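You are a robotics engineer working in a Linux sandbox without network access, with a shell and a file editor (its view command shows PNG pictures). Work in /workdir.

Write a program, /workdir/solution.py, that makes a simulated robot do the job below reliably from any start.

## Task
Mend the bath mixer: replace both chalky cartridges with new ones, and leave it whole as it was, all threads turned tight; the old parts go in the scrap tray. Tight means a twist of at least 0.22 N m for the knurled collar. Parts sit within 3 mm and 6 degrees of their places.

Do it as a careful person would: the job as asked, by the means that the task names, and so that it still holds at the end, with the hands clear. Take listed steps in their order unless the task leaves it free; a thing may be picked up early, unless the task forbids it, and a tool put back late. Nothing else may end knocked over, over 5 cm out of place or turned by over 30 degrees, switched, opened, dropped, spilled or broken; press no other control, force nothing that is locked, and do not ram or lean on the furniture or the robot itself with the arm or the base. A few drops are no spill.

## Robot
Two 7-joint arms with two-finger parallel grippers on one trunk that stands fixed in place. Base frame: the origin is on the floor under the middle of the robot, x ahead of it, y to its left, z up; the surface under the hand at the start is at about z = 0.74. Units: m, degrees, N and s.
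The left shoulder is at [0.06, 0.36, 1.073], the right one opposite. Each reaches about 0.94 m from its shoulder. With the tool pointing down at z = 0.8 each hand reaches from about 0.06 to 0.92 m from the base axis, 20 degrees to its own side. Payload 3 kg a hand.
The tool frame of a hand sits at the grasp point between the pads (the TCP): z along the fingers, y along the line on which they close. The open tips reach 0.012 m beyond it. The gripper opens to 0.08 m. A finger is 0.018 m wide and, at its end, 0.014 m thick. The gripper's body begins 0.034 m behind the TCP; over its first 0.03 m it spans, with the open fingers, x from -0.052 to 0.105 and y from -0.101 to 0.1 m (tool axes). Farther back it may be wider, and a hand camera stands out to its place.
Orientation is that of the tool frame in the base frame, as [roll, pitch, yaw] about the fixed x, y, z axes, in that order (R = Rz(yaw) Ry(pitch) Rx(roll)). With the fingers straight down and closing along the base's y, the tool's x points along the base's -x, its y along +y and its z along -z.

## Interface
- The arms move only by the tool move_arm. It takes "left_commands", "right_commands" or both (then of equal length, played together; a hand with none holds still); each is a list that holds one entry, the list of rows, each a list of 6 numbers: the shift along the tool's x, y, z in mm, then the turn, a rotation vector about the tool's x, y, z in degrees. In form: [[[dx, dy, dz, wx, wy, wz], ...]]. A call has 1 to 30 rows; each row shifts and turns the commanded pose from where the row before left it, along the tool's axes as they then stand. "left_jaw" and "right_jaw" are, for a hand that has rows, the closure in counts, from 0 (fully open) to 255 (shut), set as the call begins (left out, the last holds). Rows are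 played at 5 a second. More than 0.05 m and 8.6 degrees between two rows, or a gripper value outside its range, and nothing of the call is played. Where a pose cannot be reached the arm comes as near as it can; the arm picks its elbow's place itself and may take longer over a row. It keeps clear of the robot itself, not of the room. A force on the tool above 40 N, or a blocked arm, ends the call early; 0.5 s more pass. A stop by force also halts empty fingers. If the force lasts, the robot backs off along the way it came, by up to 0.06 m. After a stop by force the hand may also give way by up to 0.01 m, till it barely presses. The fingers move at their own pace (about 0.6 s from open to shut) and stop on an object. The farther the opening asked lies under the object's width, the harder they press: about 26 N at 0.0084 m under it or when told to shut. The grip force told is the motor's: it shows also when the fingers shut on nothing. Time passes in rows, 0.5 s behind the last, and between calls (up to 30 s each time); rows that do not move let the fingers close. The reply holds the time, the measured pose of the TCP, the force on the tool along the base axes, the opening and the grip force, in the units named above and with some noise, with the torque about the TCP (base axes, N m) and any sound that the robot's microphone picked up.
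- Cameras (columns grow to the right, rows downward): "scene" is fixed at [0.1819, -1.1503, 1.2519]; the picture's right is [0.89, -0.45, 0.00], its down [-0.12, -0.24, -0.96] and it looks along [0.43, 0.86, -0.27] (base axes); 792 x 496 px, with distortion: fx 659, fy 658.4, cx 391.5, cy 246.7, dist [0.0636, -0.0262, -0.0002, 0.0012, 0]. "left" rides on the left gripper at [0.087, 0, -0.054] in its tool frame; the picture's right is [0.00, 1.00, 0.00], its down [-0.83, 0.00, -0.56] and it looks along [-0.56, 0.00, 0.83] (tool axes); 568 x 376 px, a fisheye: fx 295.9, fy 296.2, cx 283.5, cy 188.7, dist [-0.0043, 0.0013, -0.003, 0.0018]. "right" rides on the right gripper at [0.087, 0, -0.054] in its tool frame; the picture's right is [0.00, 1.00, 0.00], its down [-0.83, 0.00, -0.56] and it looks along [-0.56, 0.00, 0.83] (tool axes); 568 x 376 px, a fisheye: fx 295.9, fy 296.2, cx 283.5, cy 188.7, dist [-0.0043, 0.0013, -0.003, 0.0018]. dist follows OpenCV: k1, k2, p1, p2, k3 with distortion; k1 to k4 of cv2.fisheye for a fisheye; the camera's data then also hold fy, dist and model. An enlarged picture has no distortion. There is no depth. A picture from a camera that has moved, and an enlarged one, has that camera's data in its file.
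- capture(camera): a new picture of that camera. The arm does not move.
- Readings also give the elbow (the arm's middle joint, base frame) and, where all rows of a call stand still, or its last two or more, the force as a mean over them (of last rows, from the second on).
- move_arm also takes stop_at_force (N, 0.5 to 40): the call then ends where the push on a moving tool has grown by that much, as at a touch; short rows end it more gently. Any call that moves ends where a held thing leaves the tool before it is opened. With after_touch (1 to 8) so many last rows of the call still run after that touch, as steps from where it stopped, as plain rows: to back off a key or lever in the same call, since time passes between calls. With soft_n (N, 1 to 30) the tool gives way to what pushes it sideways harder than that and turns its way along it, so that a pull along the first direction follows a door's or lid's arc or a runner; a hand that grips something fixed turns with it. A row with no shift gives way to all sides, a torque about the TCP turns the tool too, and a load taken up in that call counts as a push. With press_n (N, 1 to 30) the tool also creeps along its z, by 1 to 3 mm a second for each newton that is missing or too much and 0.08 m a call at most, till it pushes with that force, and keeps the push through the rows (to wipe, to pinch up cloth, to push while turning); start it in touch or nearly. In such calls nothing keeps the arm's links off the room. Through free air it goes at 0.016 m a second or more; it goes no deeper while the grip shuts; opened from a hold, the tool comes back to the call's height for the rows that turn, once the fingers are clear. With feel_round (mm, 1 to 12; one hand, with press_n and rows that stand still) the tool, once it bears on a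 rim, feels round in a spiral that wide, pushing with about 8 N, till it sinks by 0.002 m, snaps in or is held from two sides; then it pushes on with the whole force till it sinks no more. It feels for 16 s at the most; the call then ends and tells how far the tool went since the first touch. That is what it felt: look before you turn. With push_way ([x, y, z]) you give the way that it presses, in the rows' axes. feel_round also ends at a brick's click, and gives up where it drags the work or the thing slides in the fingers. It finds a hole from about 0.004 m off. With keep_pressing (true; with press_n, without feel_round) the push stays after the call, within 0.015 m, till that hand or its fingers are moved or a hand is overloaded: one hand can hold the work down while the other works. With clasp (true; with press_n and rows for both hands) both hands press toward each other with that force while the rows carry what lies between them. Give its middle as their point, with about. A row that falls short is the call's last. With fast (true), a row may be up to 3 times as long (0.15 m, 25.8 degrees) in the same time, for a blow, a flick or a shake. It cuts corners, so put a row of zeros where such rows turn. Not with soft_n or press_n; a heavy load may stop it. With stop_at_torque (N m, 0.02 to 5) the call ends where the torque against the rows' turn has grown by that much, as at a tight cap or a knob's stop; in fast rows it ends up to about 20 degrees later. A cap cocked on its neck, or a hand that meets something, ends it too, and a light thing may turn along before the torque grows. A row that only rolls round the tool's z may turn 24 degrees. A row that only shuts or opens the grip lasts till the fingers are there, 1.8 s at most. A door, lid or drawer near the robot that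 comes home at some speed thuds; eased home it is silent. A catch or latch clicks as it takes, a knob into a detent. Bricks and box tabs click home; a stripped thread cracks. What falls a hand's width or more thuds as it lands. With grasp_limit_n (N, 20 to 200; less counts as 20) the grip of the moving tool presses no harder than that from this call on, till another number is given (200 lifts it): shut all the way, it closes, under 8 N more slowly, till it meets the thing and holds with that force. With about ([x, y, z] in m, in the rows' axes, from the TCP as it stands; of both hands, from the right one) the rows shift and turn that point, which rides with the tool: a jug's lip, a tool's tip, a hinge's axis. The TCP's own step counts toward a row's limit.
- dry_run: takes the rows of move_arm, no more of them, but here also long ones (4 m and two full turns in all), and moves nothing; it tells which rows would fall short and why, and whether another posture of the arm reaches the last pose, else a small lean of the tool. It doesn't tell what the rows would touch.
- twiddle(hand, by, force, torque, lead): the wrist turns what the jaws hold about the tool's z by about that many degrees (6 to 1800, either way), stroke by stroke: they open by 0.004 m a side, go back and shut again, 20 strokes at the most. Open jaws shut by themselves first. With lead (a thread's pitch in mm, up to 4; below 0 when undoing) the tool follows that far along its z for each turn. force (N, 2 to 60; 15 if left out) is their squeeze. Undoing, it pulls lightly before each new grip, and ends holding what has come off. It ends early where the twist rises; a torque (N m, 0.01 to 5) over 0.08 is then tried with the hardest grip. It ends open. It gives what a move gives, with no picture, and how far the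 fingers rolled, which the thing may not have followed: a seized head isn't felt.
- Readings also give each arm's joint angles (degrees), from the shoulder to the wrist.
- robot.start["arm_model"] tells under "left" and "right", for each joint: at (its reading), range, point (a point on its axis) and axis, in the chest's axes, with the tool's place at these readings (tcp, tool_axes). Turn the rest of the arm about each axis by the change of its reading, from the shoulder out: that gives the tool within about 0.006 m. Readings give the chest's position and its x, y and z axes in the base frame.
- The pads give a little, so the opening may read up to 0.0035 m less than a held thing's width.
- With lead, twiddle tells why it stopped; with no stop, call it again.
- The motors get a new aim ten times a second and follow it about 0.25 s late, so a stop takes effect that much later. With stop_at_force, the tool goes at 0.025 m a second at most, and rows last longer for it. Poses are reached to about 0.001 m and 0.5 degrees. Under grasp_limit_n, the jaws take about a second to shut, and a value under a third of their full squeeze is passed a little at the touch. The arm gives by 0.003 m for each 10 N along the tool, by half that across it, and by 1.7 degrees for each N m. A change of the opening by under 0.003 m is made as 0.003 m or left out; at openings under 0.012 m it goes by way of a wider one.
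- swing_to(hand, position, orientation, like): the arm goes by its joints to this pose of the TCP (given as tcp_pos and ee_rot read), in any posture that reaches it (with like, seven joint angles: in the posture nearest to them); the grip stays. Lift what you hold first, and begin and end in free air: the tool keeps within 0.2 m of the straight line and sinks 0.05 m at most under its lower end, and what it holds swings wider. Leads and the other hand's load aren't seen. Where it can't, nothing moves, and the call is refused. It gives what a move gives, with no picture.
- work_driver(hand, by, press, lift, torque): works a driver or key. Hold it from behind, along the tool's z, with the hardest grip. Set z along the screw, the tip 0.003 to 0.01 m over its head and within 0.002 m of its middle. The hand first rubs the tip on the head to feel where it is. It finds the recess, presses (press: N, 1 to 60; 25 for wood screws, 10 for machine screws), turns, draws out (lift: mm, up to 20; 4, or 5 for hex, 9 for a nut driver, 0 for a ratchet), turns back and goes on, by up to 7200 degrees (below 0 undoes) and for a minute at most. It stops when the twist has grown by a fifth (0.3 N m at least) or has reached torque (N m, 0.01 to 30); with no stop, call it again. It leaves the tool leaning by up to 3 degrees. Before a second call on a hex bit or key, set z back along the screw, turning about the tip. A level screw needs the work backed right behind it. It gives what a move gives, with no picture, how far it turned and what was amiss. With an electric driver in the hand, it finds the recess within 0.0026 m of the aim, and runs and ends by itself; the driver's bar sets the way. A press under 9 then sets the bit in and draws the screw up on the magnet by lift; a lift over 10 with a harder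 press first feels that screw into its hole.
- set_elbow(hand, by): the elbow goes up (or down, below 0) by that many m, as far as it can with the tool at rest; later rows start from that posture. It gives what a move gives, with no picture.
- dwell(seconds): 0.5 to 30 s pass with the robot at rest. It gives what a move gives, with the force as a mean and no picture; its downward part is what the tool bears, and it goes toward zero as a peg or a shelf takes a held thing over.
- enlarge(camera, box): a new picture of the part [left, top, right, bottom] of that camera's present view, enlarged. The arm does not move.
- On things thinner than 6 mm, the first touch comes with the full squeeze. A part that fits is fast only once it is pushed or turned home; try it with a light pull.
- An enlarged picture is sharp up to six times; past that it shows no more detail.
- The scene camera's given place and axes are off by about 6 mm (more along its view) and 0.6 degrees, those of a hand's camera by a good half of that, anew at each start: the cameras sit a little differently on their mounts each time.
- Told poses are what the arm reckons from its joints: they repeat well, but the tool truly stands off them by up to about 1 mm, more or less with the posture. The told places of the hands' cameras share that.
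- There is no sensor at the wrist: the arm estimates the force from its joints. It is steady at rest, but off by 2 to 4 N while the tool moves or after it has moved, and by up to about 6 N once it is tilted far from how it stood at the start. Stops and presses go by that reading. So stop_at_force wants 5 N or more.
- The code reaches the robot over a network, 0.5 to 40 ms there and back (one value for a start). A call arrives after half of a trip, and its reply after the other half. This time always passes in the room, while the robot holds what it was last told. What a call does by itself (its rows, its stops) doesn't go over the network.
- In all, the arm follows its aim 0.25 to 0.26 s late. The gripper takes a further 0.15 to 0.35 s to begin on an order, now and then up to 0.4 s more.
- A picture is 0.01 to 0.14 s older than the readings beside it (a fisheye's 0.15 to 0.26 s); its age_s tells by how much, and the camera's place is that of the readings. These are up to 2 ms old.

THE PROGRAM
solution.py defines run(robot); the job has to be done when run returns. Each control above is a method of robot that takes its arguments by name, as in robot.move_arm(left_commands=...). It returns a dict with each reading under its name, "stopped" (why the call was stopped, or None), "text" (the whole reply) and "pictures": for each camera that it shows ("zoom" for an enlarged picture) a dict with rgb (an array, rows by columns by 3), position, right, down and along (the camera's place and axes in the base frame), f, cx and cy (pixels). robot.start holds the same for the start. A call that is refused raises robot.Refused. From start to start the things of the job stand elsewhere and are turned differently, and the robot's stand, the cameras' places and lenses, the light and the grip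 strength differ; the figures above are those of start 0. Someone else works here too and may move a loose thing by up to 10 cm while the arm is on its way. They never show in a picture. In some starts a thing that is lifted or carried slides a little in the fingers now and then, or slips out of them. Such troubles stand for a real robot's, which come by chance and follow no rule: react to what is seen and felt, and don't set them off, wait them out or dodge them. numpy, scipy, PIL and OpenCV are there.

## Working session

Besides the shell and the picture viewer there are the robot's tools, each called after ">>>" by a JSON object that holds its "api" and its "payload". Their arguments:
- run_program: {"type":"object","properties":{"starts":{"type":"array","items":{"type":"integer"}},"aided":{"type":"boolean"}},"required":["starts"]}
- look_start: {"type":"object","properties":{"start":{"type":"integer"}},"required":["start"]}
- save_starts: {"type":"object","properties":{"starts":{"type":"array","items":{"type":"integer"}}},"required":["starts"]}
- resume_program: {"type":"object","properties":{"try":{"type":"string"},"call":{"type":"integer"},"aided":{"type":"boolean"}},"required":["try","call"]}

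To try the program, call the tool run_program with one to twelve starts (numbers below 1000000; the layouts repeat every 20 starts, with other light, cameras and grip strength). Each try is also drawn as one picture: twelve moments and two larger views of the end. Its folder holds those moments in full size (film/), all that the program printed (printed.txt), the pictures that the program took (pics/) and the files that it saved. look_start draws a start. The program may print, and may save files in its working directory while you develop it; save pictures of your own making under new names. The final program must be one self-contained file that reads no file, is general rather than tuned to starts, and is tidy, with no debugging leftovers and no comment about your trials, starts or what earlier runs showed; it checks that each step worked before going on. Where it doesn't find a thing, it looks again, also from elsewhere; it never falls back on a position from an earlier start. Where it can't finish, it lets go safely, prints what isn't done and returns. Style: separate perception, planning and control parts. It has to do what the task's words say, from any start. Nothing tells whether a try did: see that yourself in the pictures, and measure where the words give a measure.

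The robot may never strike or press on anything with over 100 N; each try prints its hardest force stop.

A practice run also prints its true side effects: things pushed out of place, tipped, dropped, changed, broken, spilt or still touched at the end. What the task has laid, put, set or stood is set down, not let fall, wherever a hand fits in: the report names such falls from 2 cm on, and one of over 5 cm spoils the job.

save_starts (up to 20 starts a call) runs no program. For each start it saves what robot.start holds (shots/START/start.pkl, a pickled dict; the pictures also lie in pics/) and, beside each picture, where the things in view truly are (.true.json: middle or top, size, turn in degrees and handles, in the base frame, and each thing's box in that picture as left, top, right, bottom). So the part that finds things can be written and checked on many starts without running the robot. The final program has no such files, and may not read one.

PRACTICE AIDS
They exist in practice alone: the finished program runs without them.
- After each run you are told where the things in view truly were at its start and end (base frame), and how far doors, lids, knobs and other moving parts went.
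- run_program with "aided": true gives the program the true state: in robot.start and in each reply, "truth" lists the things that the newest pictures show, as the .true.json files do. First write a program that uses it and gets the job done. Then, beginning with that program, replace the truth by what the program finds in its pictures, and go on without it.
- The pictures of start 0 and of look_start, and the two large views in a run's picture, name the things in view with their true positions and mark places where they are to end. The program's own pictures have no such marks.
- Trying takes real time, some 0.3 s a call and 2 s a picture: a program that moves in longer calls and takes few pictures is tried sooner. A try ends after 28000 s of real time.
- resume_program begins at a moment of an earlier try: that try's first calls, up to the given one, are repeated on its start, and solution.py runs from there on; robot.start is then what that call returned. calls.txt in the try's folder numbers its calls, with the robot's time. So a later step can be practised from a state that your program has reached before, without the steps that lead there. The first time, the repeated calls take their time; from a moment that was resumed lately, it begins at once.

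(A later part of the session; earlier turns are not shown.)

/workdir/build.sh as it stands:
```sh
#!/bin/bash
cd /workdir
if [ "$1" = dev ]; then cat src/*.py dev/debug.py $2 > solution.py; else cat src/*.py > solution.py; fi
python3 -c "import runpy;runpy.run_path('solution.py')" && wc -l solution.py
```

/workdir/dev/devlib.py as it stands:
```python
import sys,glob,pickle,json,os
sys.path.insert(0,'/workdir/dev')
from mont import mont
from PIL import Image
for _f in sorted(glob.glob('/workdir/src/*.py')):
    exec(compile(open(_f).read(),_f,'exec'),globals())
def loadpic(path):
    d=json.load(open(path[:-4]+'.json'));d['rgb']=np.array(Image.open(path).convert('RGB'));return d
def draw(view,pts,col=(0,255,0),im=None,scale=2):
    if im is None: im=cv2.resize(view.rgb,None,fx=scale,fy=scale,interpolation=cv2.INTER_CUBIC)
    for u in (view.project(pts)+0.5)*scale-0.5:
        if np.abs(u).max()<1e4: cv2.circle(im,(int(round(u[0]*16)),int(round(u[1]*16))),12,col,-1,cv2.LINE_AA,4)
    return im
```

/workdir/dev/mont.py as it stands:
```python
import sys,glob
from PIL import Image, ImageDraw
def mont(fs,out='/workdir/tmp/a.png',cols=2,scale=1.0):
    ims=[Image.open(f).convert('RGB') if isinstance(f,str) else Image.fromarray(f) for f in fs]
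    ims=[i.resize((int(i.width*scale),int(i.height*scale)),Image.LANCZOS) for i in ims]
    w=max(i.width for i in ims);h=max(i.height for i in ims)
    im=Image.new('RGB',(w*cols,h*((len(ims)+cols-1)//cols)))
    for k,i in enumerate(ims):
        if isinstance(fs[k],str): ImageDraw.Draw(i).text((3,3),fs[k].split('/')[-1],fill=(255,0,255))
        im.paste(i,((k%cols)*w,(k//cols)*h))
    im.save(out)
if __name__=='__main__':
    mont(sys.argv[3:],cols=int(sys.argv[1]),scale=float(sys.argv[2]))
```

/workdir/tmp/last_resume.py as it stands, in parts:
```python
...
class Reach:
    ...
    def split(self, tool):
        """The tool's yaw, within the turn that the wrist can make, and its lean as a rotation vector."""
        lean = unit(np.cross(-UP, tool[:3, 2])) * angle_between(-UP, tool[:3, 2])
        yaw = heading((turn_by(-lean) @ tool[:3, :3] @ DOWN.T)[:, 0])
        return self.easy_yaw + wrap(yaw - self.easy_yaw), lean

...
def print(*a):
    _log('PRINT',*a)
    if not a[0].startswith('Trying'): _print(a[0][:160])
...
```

```bash
cd /workdir && cp final_040.py solution.py; grep -v "take_stock\|   lost\|recognise\|\] pick\|\] plan" runs/046_start455/log.txt | cut -c1-200 | head -42
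```

```text
[3 t1610]    -> left [0.4759 0.2501 0.7607] yaw -80 lean 6 0.02 0.055 None
[10 t1620]   fit2 check hot handle sup 0.53 [0.4773 0.2373 0.7506] tilt 61.3 yaw 164 moved [-1.6  4.3 -0.3] err [ 0.1 -0.4  0.5] 1.1s
[10 t1620]   fit3 check hot handle sup 0.53 [0.4773 0.2373 0.7505] tilt 61.3 yaw 163 moved [-0. -0. -0.] err [ 0.1 -0.4  0.5] 0.8s
[11 t1624]    hold: off axis 55 tilt 61 origin in tool [-16.4197  -0.0418  11.4187]
[12 t1627]    move_arm left {'stop_at_force': 9} p [0.4748, 0.2541, 0.7612] [-179.9, 5.9, 99.0] F [1.5, -0.9, -1.7] T [0.06, 0.32, 0.17] w 0.0559 g 0.1  []
[16 t1631]    jaws 0.0 -> w 0.0238 F [ 2.2 -0.6 -1.7]
[17 t1631]    truth [('hot tap handle', [0.473, 0.264, 0.759]), ('cold tap handle', [0.48, -0.179, 0.757])] middle [0.4751 0.2516 0.7589]
[19 t1633]   fit4 check_grip hot handle sup 0.27 [0.4786 0.241  0.7678] tilt 62.6 yaw 165 moved [ 0.4  3.4 -2.4] err [ 3.  -9.6 -2.6] 0.6s
[19 t1633]   fit5 check_grip hot handle sup 0.42 [0.4768 0.2499 0.7666] tilt 53.9 yaw 160 moved [-1.3 11.2 -1.9] err [ 1.4 -2.  -1.7] 1.2s
[19 t1633] hand_over ['left', 'hot handle', 'right']
[19 t1633] lay_down ['left', 'hot handle']
[24 t1647]    move_arm left {'stop_at_force': 6} p [0.4883, 0.2186, 0.7618] [-179.5, 13.2, 173.2] F [0.0, -0.1, -2.6] T [-0.22, 0.05, 0.25] w 0.0238 g 36.9 STOP ['stopped in row 27 (left hand): force'
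[25 t1648] release ['left', 'hot handle']
[29 t1652]   fit6 check hot handle sup 0.52 [0.4907 0.2158 0.7507] tilt 61.4 yaw -126 moved [-3.3 -1.1  0. ] err [-0.5  0.3  0.6] 1.2s
[29 t1652]   fit7 check hot handle sup 0.52 [0.4908 0.2157 0.7506] tilt 61.4 yaw -126 moved [ 0. -0. -0.] err [-0.5  0.3  0.6] 0.8s
[30 t1652]    dry left hand would fall short: row 5 (row 5: joint 5 at its end (1 is at the shoulder); short by 0.017 m and 0.0 degrees; another posture of the arm reac
[31 t1652]    dry left hand would fall short: row 5 (row 5: joint 5 at its end (1 is at the shoulder); short by 0.017 m and 0.0 degrees; another posture of the arm reac
[32 t1652]    dry left hand would fall short: row 5 (row 5: joint 5 at its end (1 is at the shoulder); short by 0.017 m and 0.0 degrees; another posture of the arm reac
[33 t1652]    dry left hand would fall short: row 5 (row 5: joint 5 at its end (1 is at the shoulder); short by 0.017 m and 0.0 degrees; another posture of the arm reac
[36 t1659]    -> right [0.4735 0.2188 0.7605] yaw 170 lean 50 0.02 0.055 None
[42 t1674]   fit8 check hot handle sup 0.66 [0.4909 0.2157 0.7497] tilt 61.1 yaw -126 moved [ 0.1 -0.1 -1.3] err [-0.3  0.2 -0.3] 1.1s
[43 t1676]    hold: off axis 11 tilt 61 origin in tool [ 3.8669 -0.044  19.6225]
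[44 t1679]    move_arm right {'stop_at_force': 9} p [0.4735, 0.2197, 0.7602] [-179.9, -50.0, -10.6] F [1.0, -0.5, -0.2] T [0.18, 0.12, 0.15] w 0.0559 g 0.1  []
[46 t1682]    jaws 0.0 -> w 0.031 F [ 1.4 -0.3 -0.1]
[47 t1682]    truth [('hot tap handle', [0.477, 0.218, 0.758]), ('cold tap handle', [0.48, -0.179, 0.757])] middle [0.4767 0.2182 0.7589]
[49 t1684]   fit9 check_grip hot handle sup 0.66 [0.4908 0.2149 0.7704] tilt 58.9 yaw -128 moved [-0.  -0.1 -0.8] err [-0.1 -0.4 -0. ] 0.6s
[50 t1684] fit_on ['right', 'hot handle', 'hot tap']
[55 t1695]   fit10 check_grip hot handle sup 0.69 [0.6806 0.0431 0.8794] tilt 0.3 yaw -0 moved [ 0.5 -0.7  0.4] err [ 0.6 -1.   0.9] 0.4s
[55 t1695]   fit11 fit_tap hot tap sup 0.73 [0.6802 0.0439 0.7398] tilt 0.1 yaw 0 moved [-0.2 -0.2 -0.2] err  0.5s
[58 t1698]   fit12 check_grip hot handle sup 0.67 [0.6804 0.0433 0.8692] tilt 0.4 yaw -0 moved [-0.2 -0.2 -0.3] err [ 0.3 -0.7  0.7] 0.4s
[58 t1698]   fit13 fit_tap hot tap sup 0.69 [0.6801 0.044  0.7394] tilt 0.0 yaw 0 moved [-0.2  0.1 -0.6] err  0.5s
[81 t1724] release ['right', 'hot handle', 'hot tap']
[85 t1728]   fit14 fit_tap hot tap sup 0.70 [0.6804 0.0442 0.7407] tilt 0.3 yaw -1 moved [0.4 0.2 0.7] err  1.2s
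[85 t1728]   fit15 check_on_tap hot handle sup 0.70 [0.6799 0.0442 0.8467] tilt 0.2 yaw -1 moved [-0.1 -0.1 -0.1] err [-0.1 -0.8  1.2] 0.9s
[86 t1728]    -> right [ 0.4806 -0.1797  0.76  ] yaw 0 lean 0 0.02 0.055 None
[91 t1739]   fit16 check cold handle sup 0.60 [ 0.4799 -0.1801  0.7402] tilt 0.1 yaw -45 moved [-0.7 -0.5  0.2] err [-0.1 -1.1 -0.3] 1.2s
[92 t1741]    hold: off axis 0 tilt 0 origin in tool [ 0.  0. 20.]
[93 t1745]    move_arm right {'stop_at_force': 9} p [0.4795, -0.1796, 0.7593] [179.9, -0.3, -179.5] F [-0.7, -1.4, 0.8] T [0.27, 0.02, 0.09] w 0.0559 g 0.1  []
[95 t1748]    jaws 0.0 -> w 0.0304 F [-0.7 -1.8  0.8]
[97 t1750]   fit17 check_grip cold handle sup 0.66 [ 0.4806 -0.1807  0.7608] tilt 0.8 yaw -45 moved [ 0.6 -0.5  0.8] err [-0.1 -0.6  0.3] 0.6s
[98 t1750] fit_on ['right', 'cold handle', 'cold tap']
[102 t1756]   fit18 check_grip cold handle sup 0.70 [ 0.6803 -0.1053  0.8805] tilt 0.2 yaw -0 moved [ 0.3 -0.4  0. ] err [ 0.3 -0.3  1. ] 0.4s
```

```bash
cd /workdir && rm -rf src_bak_046 && cp -r src src_bak_046 && ./build.sh && cp solution.py final_047.py && awk 'length>120' solution.py | wc -l; grep -n -i "debug\|truth\|open(\|pickle\|imwrite\|_log" solution.py; diff final_040.py solution.py; md5sum solution.py
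```

```text
2214 solution.py
0
1875c1875,1876
<         if hand.width < 4 * MM or not -4 * MM < excess < (10 if part.lying else 3) * MM:
---
>         fits = abs(excess) < 10 * MM if part.lying else -4 * MM < excess < 3 * MM
>         if hand.width < 4 * MM or not fits:
2019c2020
<         hand.touch_down(0.05)
---
>         hand.touch_down(0.06)
2849891114c85159a121afc42b7242b0  solution.py
```

>>> {"api": "run_program", "payload": {"starts": [476,497,518,539,555,564]}}

```text
start 476: the program ran to its end; ended at 1479 s after 706 calls; force stops 0; side effects: none; picture: runs/047_start476/film.png
truly, at the start (base frame, m): brass cartridge middle [0.596, 0.315, 0.772], turned -54.0 degrees; hot tap handle middle [0.68, -0.005, 0.863], turned -90.0 degrees; brass cartridge middle [0.581, 0.059, 0.772], turned 128.0 degrees; cold tap handle middle [0.68, -0.155, 0.863], turned -90.0 degrees; knurled collar middle [0.68, -0.005, 0.821], turned -90.0 degrees; knurled collar middle [0.68, -0.155, 0.821], turned -90.0 degrees; chalky cartridge middle [0.68, -0.005, 0.832], turned -90.0 degrees; chalky cartridge middle [0.68, -0.155, 0.832], turned -90.0 degrees; scrap tray top [0.623, -0.357, 0.744], turned -112.0 degrees; spares block middle [0.69, 0.19, 0.749], turned -90.0 degrees; scrap tray middle [0.623, -0.357, 0.752], turned -112.0 degrees
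truly, at the end (base frame, m): brass cartridge middle [0.68, -0.004, 0.832], turned -54.0 degrees; hot tap handle middle [0.68, -0.005, 0.862], turned -90.0 degrees; brass cartridge middle [0.68, -0.155, 0.832], turned -143.0 degrees; cold tap handle middle [0.68, -0.155, 0.862], turned -90.0 degrees; knurled collar middle [0.68, -0.005, 0.821], turned -108.0 degrees; knurled collar middle [0.68, -0.155, 0.821], turned -98.0 degrees; chalky cartridge middle [0.646, -0.366, 0.776], turned -89.0 degrees; chalky cartridge middle [0.604, -0.345, 0.776], turned -90.0 degrees; scrap tray top [0.624, -0.357, 0.744], turned -112.0 degrees; scrap tray middle [0.624, -0.357, 0.752], turned -112.0 degrees
The mixer is mended.

start 497: the program ran to its end; ended at 1380 s after 664 calls; force stops 0; side effects: none; picture: runs/047_start497/film.png
truly, at the start (base frame, m): brass cartridge middle [0.875, 0.303, 0.772], turned 77.0 degrees; hot tap handle middle [0.68, 0.095, 0.863], turned -90.0 degrees; brass cartridge middle [0.737, 0.19, 0.772], turned -98.0 degrees; cold tap handle middle [0.68, -0.055, 0.863], turned -90.0 degrees; knurled collar middle [0.68, 0.095, 0.821], turned -90.0 degrees; knurled collar middle [0.68, -0.055, 0.821], turned -90.0 degrees; chalky cartridge middle [0.68, 0.095, 0.832], turned -90.0 degrees; chalky cartridge middle [0.68, -0.055, 0.832], turned -90.0 degrees; scrap tray top [0.718, -0.303, 0.744], turned -78.0 degrees; scrap tray middle [0.718, -0.303, 0.752], turned -78.0 degrees; spares block middle [0.69, 0.29, 0.749], turned -90.0 degrees; leaflet middle [0.952, 0.012, 0.873], turned -83.0 degrees
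truly, at the end (base frame, m): brass cartridge middle [0.68, 0.095, 0.832], turned 108.0 degrees; hot tap handle middle [0.68, 0.096, 0.862], turned -90.0 degrees; brass cartridge middle [0.68, -0.054, 0.832], turned -125.0 degrees; cold tap handle middle [0.68, -0.055, 0.862], turned -90.0 degrees; knurled collar middle [0.68, 0.095, 0.821], turned -41.0 degrees; knurled collar middle [0.68, -0.055, 0.821], turned 69.0 degrees; chalky cartridge middle [0.742, -0.298, 0.776], turned -90.0 degrees; chalky cartridge middle [0.699, -0.317, 0.776], turned -90.0 degrees; scrap tray top [0.718, -0.303, 0.744], turned -78.0 degrees; spares block middle [0.69, 0.29, 0.749], turned -90.0 degrees
The mixer is mended.

start 518: the program ran to its end; ended at 1391 s after 655 calls; force stops 0; side effects: none; picture: runs/047_start518/film.png
truly, at the start (base frame, m): brass cartridge middle [0.616, -0.003, 0.772], turned -19.0 degrees; hot tap handle middle [0.68, 0.045, 0.863], turned -90.0 degrees; brass cartridge middle [0.577, 0.087, 0.772], turned -24.0 degrees; cold tap handle middle [0.68, -0.105, 0.863], turned -90.0 degrees; knurled collar middle [0.68, 0.045, 0.821], turned -90.0 degrees; knurled collar middle [0.68, -0.105, 0.821], turned -90.0 degrees; chalky cartridge middle [0.68, 0.045, 0.832], turned -90.0 degrees; chalky cartridge middle [0.68, -0.105, 0.832], turned -90.0 degrees; scrap tray top [0.634, -0.305, 0.744], turned -116.0 degrees; scrap tray middle [0.634, -0.305, 0.752], turned -116.0 degrees; spares block middle [0.69, 0.24, 0.749], turned -90.0 degrees; leaflet middle [0.88, -0.143, 0.873], turned -89.0 degrees
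truly, at the end (base frame, m): brass cartridge middle [0.68, -0.105, 0.832], turned -109.0 degrees; hot tap handle middle [0.68, 0.044, 0.862], turned -89.0 degrees; brass cartridge middle [0.68, 0.045, 0.832], turned 7.0 degrees; cold tap handle middle [0.68, -0.104, 0.862], turned -90.0 degrees; knurled collar middle [0.68, 0.045, 0.821], turned -34.0 degrees; knurled collar middle [0.68, -0.105, 0.821], turned 50.0 degrees; chalky cartridge middle [0.646, -0.282, 0.776], turned -30.0 degrees; chalky cartridge middle [0.622, -0.331, 0.776], turned -30.0 degrees; scrap tray top [0.635, -0.305, 0.744], turned -116.0 degrees; scrap tray middle [0.635, -0.305, 0.752], turned -116.0 degrees
The mixer is mended.

start 539: the program ran to its end; ended at 1428 s after 698 calls; force stops 0; side effects: none; picture: runs/047_start539/film.png
truly, at the start (base frame, m): brass cartridge middle [0.565, 0.186, 0.772], turned 114.0 degrees; hot tap handle middle [0.68, 0.195, 0.863], turned -90.0 degrees; brass cartridge middle [0.767, 0.263, 0.772], turned 2.0 degrees; cold tap handle middle [0.68, 0.045, 0.863], turned -90.0 degrees; knurled collar middle [0.68, 0.195, 0.821], turned -90.0 degrees; knurled collar middle [0.68, 0.045, 0.821], turned -90.0 degrees; chalky cartridge middle [0.68, 0.195, 0.832], turned -90.0 degrees; chalky cartridge middle [0.68, 0.045, 0.832], turned -90.0 degrees; scrap tray top [0.649, -0.144, 0.744], turned -56.0 degrees; scrap tray middle [0.649, -0.144, 0.752], turned -56.0 degrees; leaflet middle [0.974, 0.004, 0.873], turned -78.0 degrees
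truly, at the end (base frame, m): brass cartridge middle [0.68, 0.045, 0.832], turned 145.0 degrees; hot tap handle middle [0.68, 0.196, 0.862], turned -90.0 degrees; brass cartridge middle [0.68, 0.195, 0.832], turned -28.0 degrees; cold tap handle middle [0.68, 0.045, 0.862], turned -90.0 degrees; knurled collar middle [0.68, 0.195, 0.821], turned -28.0 degrees; knurled collar middle [0.68, 0.045, 0.821], turned 115.0 degrees; chalky cartridge middle [0.668, -0.131, 0.776], turned -75.0 degrees; chalky cartridge middle [0.627, -0.158, 0.776], turned -76.0 degrees; scrap tray top [0.649, -0.145, 0.744], turned -56.0 degrees; spares block middle [0.69, 0.39, 0.749], turned -90.0 degrees
Trying again, as the new cartridge has moved.
The mixer is mended.

start 555: the program ran to its end; ended at 1474 s after 737 calls; force stops 0; side effects: none; picture: runs/047_start555/film.png
truly, at the start (base frame, m): brass cartridge middle [0.754, -0.007, 0.772], turned -9.0 degrees; hot tap handle middle [0.68, 0.045, 0.863], turned -90.0 degrees; brass cartridge middle [0.592, 0.208, 0.772], turned -28.0 degrees; cold tap handle middle [0.68, -0.105, 0.863], turned -90.0 degrees; knurled collar middle [0.68, 0.045, 0.821], turned -90.0 degrees; knurled collar middle [0.68, -0.105, 0.821], turned -90.0 degrees; chalky cartridge middle [0.68, 0.045, 0.832], turned -90.0 degrees; chalky cartridge middle [0.68, -0.105, 0.832], turned -90.0 degrees; scrap tray top [0.68, -0.273, 0.744], turned -110.0 degrees; spares block middle [0.69, 0.24, 0.749], turned -90.0 degrees; scrap tray middle [0.68, -0.273, 0.752], turned -110.0 degrees; leaflet middle [0.892, 0.037, 0.873], turned -91.0 degrees
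truly, at the end (base frame, m): brass cartridge middle [0.68, -0.105, 0.832], turned -12.0 degrees; hot tap handle middle [0.68, 0.045, 0.862], turned -90.0 degrees; brass cartridge middle [0.68, 0.045, 0.832], turned -146.0 degrees; cold tap handle middle [0.68, -0.105, 0.862], turned -90.0 degrees; knurled collar middle [0.68, 0.045, 0.821], turned -35.0 degrees; knurled collar middle [0.68, -0.105, 0.821], turned -113.0 degrees; chalky cartridge middle [0.657, -0.265, 0.776], turned -89.0 degrees; chalky cartridge middle [0.698, -0.282, 0.776], turned -89.0 degrees; scrap tray top [0.68, -0.273, 0.744], turned -110.0 degrees; scrap tray middle [0.68, -0.273, 0.752], turned -110.0 degrees
Trying again, as the new cartridge slipped out.
The mixer is mended.

start 564: the program ran to its end; ended at 1157 s after 491 calls; force stops 0; side effects: none; picture: runs/047_start564/film.png
truly, at the start (base frame, m): brass cartridge middle [0.795, 0.141, 0.772], turned 57.0 degrees; hot tap handle middle [0.73, 0.145, 0.863], turned -90.0 degrees; brass cartridge middle [0.602, 0.247, 0.772], turned -115.0 degrees; cold tap handle middle [0.73, -0.005, 0.863], turned -90.0 degrees; knurled collar middle [0.73, 0.145, 0.821], turned -90.0 degrees; knurled collar middle [0.73, -0.005, 0.821], turned -90.0 degrees; chalky cartridge middle [0.73, 0.145, 0.832], turned -90.0 degrees; chalky cartridge middle [0.73, -0.005, 0.832], turned -90.0 degrees; scrap tray top [0.735, -0.216, 0.744], turned -75.0 degrees; spares block middle [0.74, 0.34, 0.749], turned -90.0 degrees; scrap tray middle [0.735, -0.216, 0.752], turned -75.0 degrees; leaflet middle [0.955, 0.17, 0.873], turned -94.0 degrees
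truly, at the end (base frame, m): brass cartridge middle [0.811, 0.09, 0.755], turned 169.0 degrees; hot tap handle middle [0.5, 0.2, 0.757], turned -135.0 degrees; brass cartridge middle [0.602, 0.247, 0.772], turned -115.0 degrees; cold tap handle middle [0.539, -0.079, 0.757], turned -45.0 degrees; knurled collar middle [0.521, 0.319, 0.75], turned -28.0 degrees; knurled collar middle [0.42, -0.08, 0.75], turned -145.0 degrees; chalky cartridge middle [0.713, -0.222, 0.776], turned -122.0 degrees; chalky cartridge middle [0.756, -0.213, 0.776], turned -90.0 degrees; scrap tray top [0.735, -0.216, 0.744], turned -75.0 degrees
Trying again, as the new cartridge slipped out.
Trying again, as no hand finds a way to move the new cartridge.
Trying again, as no hand finds a way to move the new cartridge.
Trying again, as no hand finds a way to move the new cartridge.
Trying again, as no hand finds a way to move the new cartridge.
Trying again, as no hand finds a way to move the new cartridge.
Trying again, as no hand finds a way to move the new cartridge.
Trying again, as no hand finds a way to move the new cartridge.
Taking stock, as the new cartridge did not get to its place.
Trying again, as no hand finds a way to move the new cartridge.
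Trying again, as no hand finds a way to move the new cartridge.
Trying again, as no hand finds a way to move the new cartridge.
Trying again, as no hand finds a way to move the new cartridge.
Trying again, as no hand finds a way to move the new cartridge.
Trying again, as no hand finds a way to move the new cartridge.
Trying again, as no hand finds a way to move the new cartridge.
Trying again, as no hand finds a way to move the new cartridge.
Trying again, as no hand finds a way to move the new cartridge.
Trying again, as no hand finds a way to move the new cartridge.
Taking stock, as the new cartridge did not get to its place.
Trying again, as no hand finds a way to move the new cartridge.
Trying again, as no hand finds a way to move the new cartridge.
Trying again, as no hand finds a way to move the new cartridge.
Trying again, as no hand finds a way to move the new cartridge.
Trying again, as no hand finds a way to move the new cartridge.
Trying again, as no hand finds a way to move the new cartridge.
Trying again, as no hand finds a way to move the new cartridge.
Trying again, as no hand finds a way to move the new cartridge.
Trying again, as no hand finds a way to move the new cartridge.
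Trying again, as no hand finds a way to move the new cartridge.
Taking stock, as the new cartridge did not get to its place.
The hot tap has no new cartridge in its place.
The hot tap has no collar in its place.
The hot tap has no handle in its place.
The hot collar has not been tightened.
The cold tap has no new cartridge in its place.
The cold tap has no collar in its place.
The cold tap has no handle in its place.
The cold collar has not been tightened.
```

View /workdir/runs/047_start564/film.png

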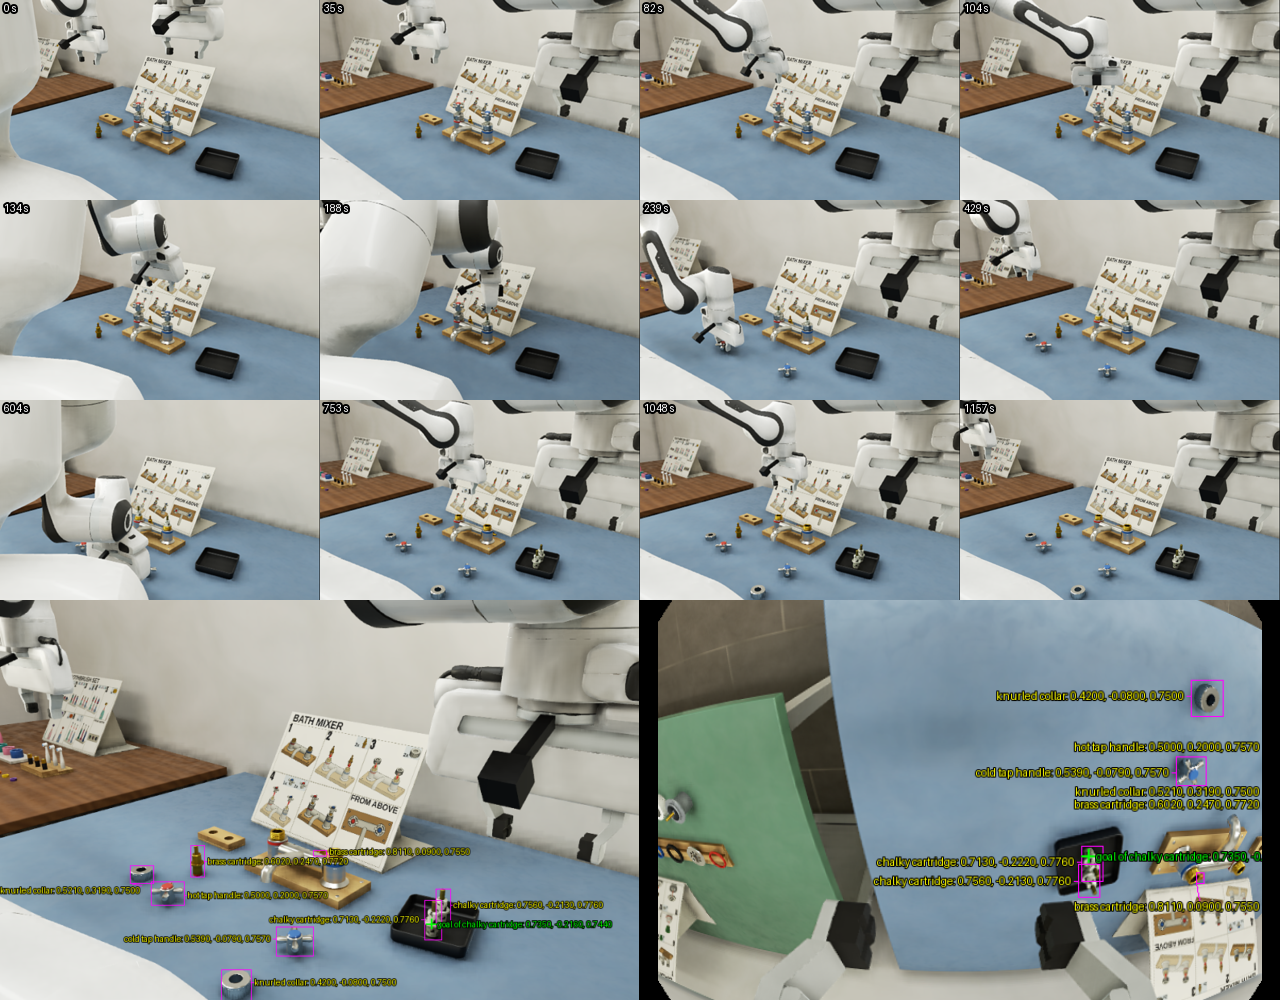

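```bash
cd /workdir; python3 - <<'E'
import os,re
R='runs/047_start564'
calls=[l.split() for l in open(R+'/calls.txt')]
pc=[c for c in calls if c[3] in('capture','enlarge')]
ps=sorted([p for p in os.listdir(R+'/pics') if p.endswith('png') and not p.startswith('000')],key=lambda p:int(p.split('_')[0]))
print(len(pc),len(ps))
for c,p in zip(pc,ps):
    if 285<int(c[0])<375: print(c[0],c[1],p,end=' | ')
print()
print(' '.join(c[0]+':'+c[3][:3] for c in calls[295:375]))
E
ls -d runs/*_start4 runs/*_start24 runs/*_start64
```

```text
152 152
286 661.1 325_zoom.png | 291 670.7 331_zoom.png | 296 678.5 336_zoom.png | 297 679.0 337_right.png | 298 679.2 338_zoom.png | 304 685.8 344_zoom.png | 308 690.7 348_zoom.png | 315 705.0 355_left.png | 317 707.6 358_zoom.png | 322 716.0 363_zoom.png | 331 724.8 372_left.png | 332 725.0 373_zoom.png | 333 738.1 374_zoom.png | 334 753.4 375_zoom.png | 335 764.1 377_zoom.png | 339 777.1 381_left.png | 340 777.2 382_zoom.png | 346 790.6 388_left.png | 348 793.0 390_zoom.png | 362 813.7 405_left.png | 363 813.9 406_zoom.png | 368 826.0 411_left.png | 370 828.6 413_zoom.png | 
296:enl 297:cap 298:enl 299:mov 300:mov 301:mov 302:mov 303:mov 304:enl 305:mov 306:mov 307:mov 308:enl 309:mov 310:mov 311:dry 312:mov 313:mov 314:mov 315:cap 316:mov 317:enl 318:mov 319:mov 320:mov 321:mov 322:enl 323:dry 324:dry 325:mov 326:mov 327:dry 328:mov 329:mov 330:mov 331:cap 332:enl 333:enl 334:enl 335:enl 336:dry 337:mov 338:mov 339:cap 340:enl 341:dry 342:dry 343:mov 344:mov 345:mov 346:cap 347:mov 348:enl 349:mov 350:mov 351:mov 352:mov 353:mov 354:mov 355:mov 356:mov 357:mov 358:dry 359:mov 360:mov 361:mov 362:cap 363:enl 364:dry 365:dry 366:mov 367:mov 368:cap 369:mov 370:enl 371:mov 372:mov 373:mov 374:mov 375:mov
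runs/021_start4
runs/023_start4
runs/029_start4
runs/030_start4
runs/033_start24
runs/038_start64
```

```bash
cd /workdir/runs/047_start564/pics && ls | grep png | tail -62 | tr '\n' ' '; python3 /workdir/dev/mont.py 4 0.56 355_left.png 358_zoom.png 363_zoom.png 372_left.png 374_zoom.png 381_left.png 382_zoom.png 388_left.png 390_zoom.png 405_left.png 406_zoom.png 413_zoom.png
```

```text
381_left.png 382_zoom.png 388_left.png 390_zoom.png 405_left.png 406_zoom.png 411_left.png 413_zoom.png 427_left.png 428_zoom.png 432_left.png 433_zoom.png 436_left.png 437_zoom.png 441_left.png 442_zoom.png 445_left.png 446_zoom.png 449_left.png 450_zoom.png 453_left.png 454_zoom.png 457_left.png 458_zoom.png 462_left.png 463_zoom.png 466_left.png 467_zoom.png 470_left.png 471_zoom.png 474_left.png 475_zoom.png 478_left.png 479_zoom.png 483_left.png 484_zoom.png 487_left.png 488_zoom.png 491_left.png 492_zoom.png 495_left.png 496_zoom.png 499_left.png 500_zoom.png 504_left.png 505_zoom.png 508_left.png 509_zoom.png 512_left.png 513_zoom.png 516_left.png 517_zoom.png 520_left.png 521_zoom.png 525_left.png 526_zoom.png 529_left.png 530_zoom.png 533_left.png 534_zoom.png 537_left.png 538_zoom.png 
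```

View /workdir/tmp/a.png

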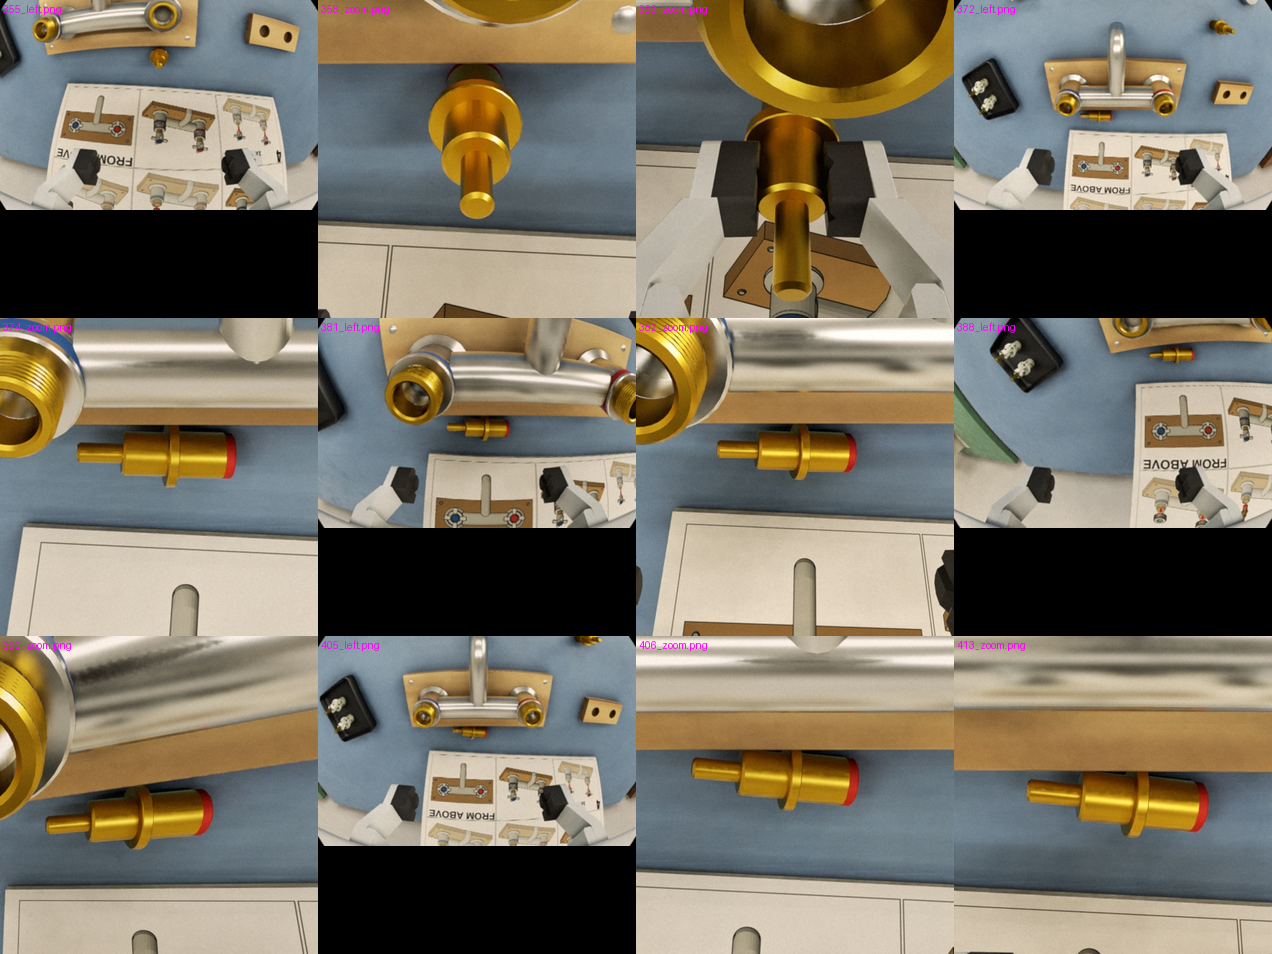

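```bash
cd /workdir/runs/047_start564/pics && python3 /workdir/dev/mont.py 3 0.75 427_left.png 428_zoom.png 537_left.png; cd /workdir; sed -n 370,400p runs/047_start564/calls.txt | awk '{printf "%s:%s ",$1,$4}'; echo; ls runs/033_start24/state* | tr '\n' ' '; grep -n "plan \[" runs/033_start24/log.txt; ls dev exp; sed -n 1,60p dev/oddposes.py
```

```text
370:enlarge 371:move_arm 372:move_arm 373:move_arm 374:move_arm 375:move_arm 376:move_arm 377:move_arm 378:move_arm 379:dry_run 380:move_arm 381:move_arm 382:move_arm 383:capture 384:enlarge 385:dry_run 386:move_arm 387:move_arm 388:capture 389:enlarge 390:dry_run 391:move_arm 392:capture 393:enlarge 394:dry_run 395:move_arm 396:capture 397:enlarge 398:dry_run 399:move_arm 400:capture 
runs/033_start24/state0088.pkl runs/033_start24/state0115.pkl runs/033_start24/state0143.pkl runs/033_start24/state0194.pkl runs/033_start24/state0252.pkl runs/033_start24/state0277.pkl runs/033_start24/state0307.pkl runs/033_start24/state0362.pkl runs/033_start24/state0417.pkl runs/033_start24/state0464.pkl runs/033_start24/state0504.pkl runs/033_start24/state0542.pkl runs/033_start24/state0594.pkl runs/033_start24/state0638.pkl 76:[88 t129] plan ['cold handle']
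90:[115 t169] plan ['hot handle']
104:[143 t213] plan ['hot collar']
131:[194 t426] plan ['cold collar']
161:[252 t655] plan ['old cold cartridge']
176:[277 t692] plan ['old hot cartridge']
191:[307 t735] plan ['new cartridge']
207:[362 t808] plan ['new cartridge']
223:[417 t878] plan ['cold collar']
263:[504 t1111] plan ['hot collar']
307:[594 t1404] plan ['hot handle']
323:[638 t1463] plan ['cold handle']
dev:
adjust.py
debug.py
devlib.py
fallen.py
fitdims.py
kin.py
lib0.py
log.sh
mkresume.sh
mont.py
oddposes.py
off.py
resume.py
stats.py
sum.sh

exp:
drops.py
drops2.py
hand1.py
lean6.py
lyinghandle.py
notight.py
posture.py
probe.py
import sys,time,re,pickle; sys.path.insert(0,'/workdir/dev')
from off import *
import off
def cases():
    out=[]
    for run in sorted(os.listdir('/workdir/runs')):
        if run[:3] not in('026','029','034'): continue
        try: off._index(run)
        except Exception as e: continue
        seen=[]
        for l in open(f'/workdir/runs/{run}/log.txt'):
            m=re.search(r'^\[(\d+) .*fit(\d+) (recognise|check) (.*?) sup ([\d.]+) \[(.*?)\] tilt ([\d.]+) yaw (\S+)',l)
            if not m: continue
            p=np.array(m[6].split(),float); tilt=float(m[7]); sup=float(m[5])
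            odd=run=='034_start46' and np.linalg.norm(p[:2]-[0.408,0.158])<0.008 and 50<tilt<65
            if odd or sup>=0.58 and 10<tilt<110 and p[2]<0.765:
                if sum(np.linalg.norm(p-q)<0.01 for q in seen)<(9 if odd else 1): out.append((run,int(m[1]),m[4],p,tilt,sup)); seen.append(p)
    return out
def setup(c):
    run,call,name,p,tilt,sup=c
    job=load(run,call); h,v=stage(job,'right',run,call)
    things=[t for t in job.world.parts if t.name==name]
    thing=min(things,key=lambda t:(not t.lost,np.linalg.norm(t.middle-p)))
    for t in job.world.parts:
        if isinstance(t.holder,S.Hand) or t is not thing and t.holder not in job.world.taps and np.linalg.norm(t.middle-p)<0.03: t.lost=True
    thing.lost=True
    spot=v.on_level(np.array([v.size/2]),0.755)[0]
    return job,h,v,thing,spot
if __name__=='__main__':
    for c in cases(): print(c)
```

View /workdir/tmp/a.png

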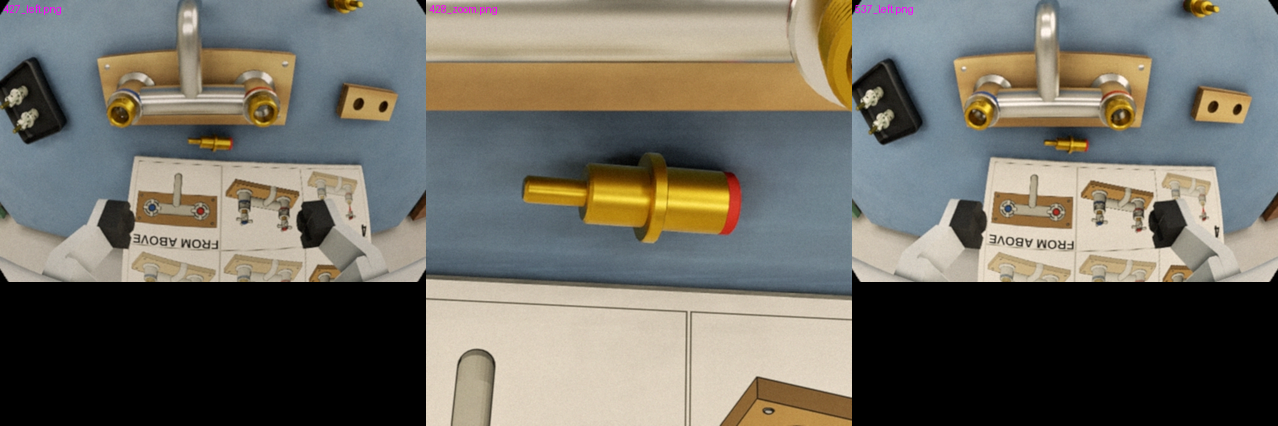

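```bash
cd /workdir && cat dev/off.py dev/fallen.py; cat dev/kin.py | head -60
```

```text
"""offline replay helpers: job=load(run,call) gives a job restored from the nearest earlier state; pictures come from pics/."""
import json,pickle,glob,runpy,os,numpy as np,cv2,types,sys
src=''.join(open(f).read() for f in sorted(glob.glob('/workdir/src/*.py')))
S=types.ModuleType('S'); sys.modules['S']=S; exec(compile(src,'S','exec'),S.__dict__)
np.set_printoptions(precision=4,suppress=True,linewidth=170)
import functools
@functools.cache
def _index(run):
    calls=[int(l.split()[0]) for l in open(f'/workdir/runs/{run}/calls.txt') if l.split()[-1] in('capture','enlarge')]
    fs=sorted((f for f in glob.glob(f'/workdir/runs/{run}/pics/*.json') if 'true' not in f and not os.path.basename(f).startswith('000')),key=lambda f:int(os.path.basename(f).split('_')[0]))
    assert len(fs)==len(calls),(len(fs),len(calls))
    return dict(zip(calls,fs))
def pic(run,call):
    f=_index(run)[call]; d=json.load(open(f)); d['rgb']=cv2.imread(f[:-4]+'png')[...,::-1].copy(); return d
class R:
    class Refused(Exception): pass
def load(run,call):
    fs=[f for f in sorted(glob.glob(f'/workdir/runs/{run}/state*.pkl')) if int(f[-8:-4])<=call]
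    d=pickle.load(open(fs[-1],'rb')); r=R(); r.start=d['start']; job=S.Job(r); w=job.world
    for h,(m,t) in zip(job.hands,d['cams']): h.camera.mount,h.camera.table_tone=m,t
    get=lambda i: None if i is None else job.hands[i=='right'] if isinstance(i,str) else w.things[i]
    for t,(l,lost,rs,i) in zip(w.things,d['things']): t.local,t.lost,t.rested,t.holder=l,lost,rs,get(i)
    for t,(a,b,i) in zip(w.taps,d['taps']): t.handle_turn,t.tight,t.new=a,b,get(i)
    w.mixer,w.leaflet=d['mixer'],d['leaflet']
    return job
def stage(job,side,run,call,wide=None,width=0.08):
    """puts the hand where it was for that zoom picture (needs the wide picture's call for the pose), and makes close() return it"""
    h=job.hands[side=='right']; v=S.View(pic(run,call),h.camera.mount)
    cam=S.View(pic(run,wide)).told if wide else None
    if cam is not None: h.place=cam@S.inverse(h.camera.in_tool)
    else: h.place=S.pose([0,0,3])
    h.width=width; h.camera.close=lambda *a: v
    return h,v
def draw(view,body,blockers,name):
    im=view.rgb.copy(); o=S.Outline(view,body,blockers,spacing=5)
    for u in o.pixels: cv2.circle(im,(int(round(u[0]*16)),int(round(u[1]*16))),10,(0,255,0),-1,cv2.LINE_AA,4)
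    cv2.imwrite(name,im[...,::-1])
# offline: random resting poses round the mixer, rolled against something half of the time; does the planner find a hold?
import sys,time; sys.path.insert(0,'/workdir/dev')
from devlib import *
np.set_printoptions(precision=3,suppress=True)
class R: pass
r=R(); r.start=pickle.load(open('/workdir/shots/8/start.pkl','rb'))
rng=np.random.default_rng(int(sys.argv[1])); N=int(sys.argv[2]); res=[]
for i in range(N):
    job=Job(r); w=job.world; job.can_follow=lambda h,p: True
    mx=rng.choice([0.68,0.73,0.78],p=[0.8,0.15,0.05]); my=rng.choice([-0.03,0.02,0.07,0.12]); w.place_mixer(pose([mx,my,0.74]))
    w.leaflet=pose([mx+rng.uniform(0.125,0.21),my+rng.uniform(-0.08,0.08),0.74],turn('z',rng.uniform(-12,12)))
    w.tray.note(pose([rng.uniform(0.55,0.73),my-0.28,0.74],turn('z',rng.uniform(0,90)))); w.block.note(pose([mx+0.01,my+0.27,0.74],turn('z',90)))
    tap=w.taps[rng.integers(2)]; k=rng.choice(3,p=[0.5,0.3,0.2]); part=[tap.old,tap.collar,tap.handle][k]
    for t in w.taps:
        if k<2: t.handle.lost=True
        if k<1: t.collar.lost=True
    if k==2: tap.handle.lost=True
    part.lost=True
    tilt=rng.choice([[81,104,81,104],[0,180,0,180,90],[0,180,59,155]][k]); yaw=rng.uniform(0,360)
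    bodies=w.bodies([part]); bodies=[Body(HOLLOW_TRAY,b.place) if b.solids is TRAY else b for b in bodies]
    def at(p): return part.kind.resting(w.floor(p),yaw,tilt)
    def free(pl): 
        sk=Body(part.kind.solids,lifted(pl,0.001)).skin(); return min(b.distance(sk).min() for b in bodies)>0
    while True:
        a=rng.uniform(0,2*np.pi); p=tap.middle+rng.uniform(0.04,0.16)*np.array([np.cos(a),np.sin(a),0])
        if free(at(p)) and apply(inverse(w.leaflet),p)[0]<0: break
    if rng.random()<0.5:
        d=turn('z',yaw+rng.choice([90,-90]))[:,0]*0.002; f=w.floor(p)[2]
        for _ in range(50):
            if not free(at(p+d)): break
            p=p+d
    part.note(at(p)); t=time.time(); out='none'
    hs=job.nearest_hands(p)
    if any(next(job.planner.holds(h,part),None) for h in hs): out='hold'
    elif any(next(job.planner.grabs(h,part),None) for h in hs): out='grab'
    elif any(next(job.planner.drags(h,part),None) for h in hs): out='drag'
    res.append((k,out)); 
    if out=='none': print(['cart','collar','handle'][k],tilt,'rel',(part.middle-w.mixer[:3,3])*1000//1,'yaw',int(yaw%180),'mx',mx,'leaf',int(apply(inverse(w.leaflet),p)[0]*1000),f'{time.time()-t:.0f}s')
import collections; print(sorted(collections.Counter(res).items()))
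import numpy as np, pickle
from scipy.spatial.transform import Rotation as Rot
from scipy.optimize import least_squares
def fk(m,q):
    R=np.eye(3);t=np.zeros(3)
    for i in range(7):
        Ri=Rot.from_rotvec(np.array(m['axis'][i])*np.radians(q[i]-m['at'][i])).as_matrix()
        p=np.array(m['point'][i])
        t=t+R@(p-Ri@p);R=R@Ri
    return R@np.array(m['tcp'])+t+[0,0,1.073], R@np.array(m['tool_axes']).T
def ik(m,p,R,q0=None):
    lo,hi=np.array(m['range']).T
    def f(q):
        a,b=fk(m,q)
        return np.r_[(a-p)*1000,Rot.from_matrix(b@R.T).as_rotvec()*300,(q-m['at'])*1e-3]
    r=least_squares(f,m['at'] if q0 is None else q0,bounds=(lo,hi))
    return r.x,np.linalg.norm(r.fun[:6])
if __name__=='__main__':
    d=pickle.load(open('../shots/0/start.pkl','rb'))
    m=d['arm_model']['left']
    for z in (0.76,0.83,0.92,1.0):
      for r in (0.7,0.75,0.78,0.8,0.81,0.82,0.83,0.84,0.85):
        R=Rot.from_euler('xyz',[180,0,180],degrees=True).as_matrix()
        q,e=ik(m,np.array([0.06+r,0.36,z]),R)
        print(z,r,q.round(0),round(e,2))
```

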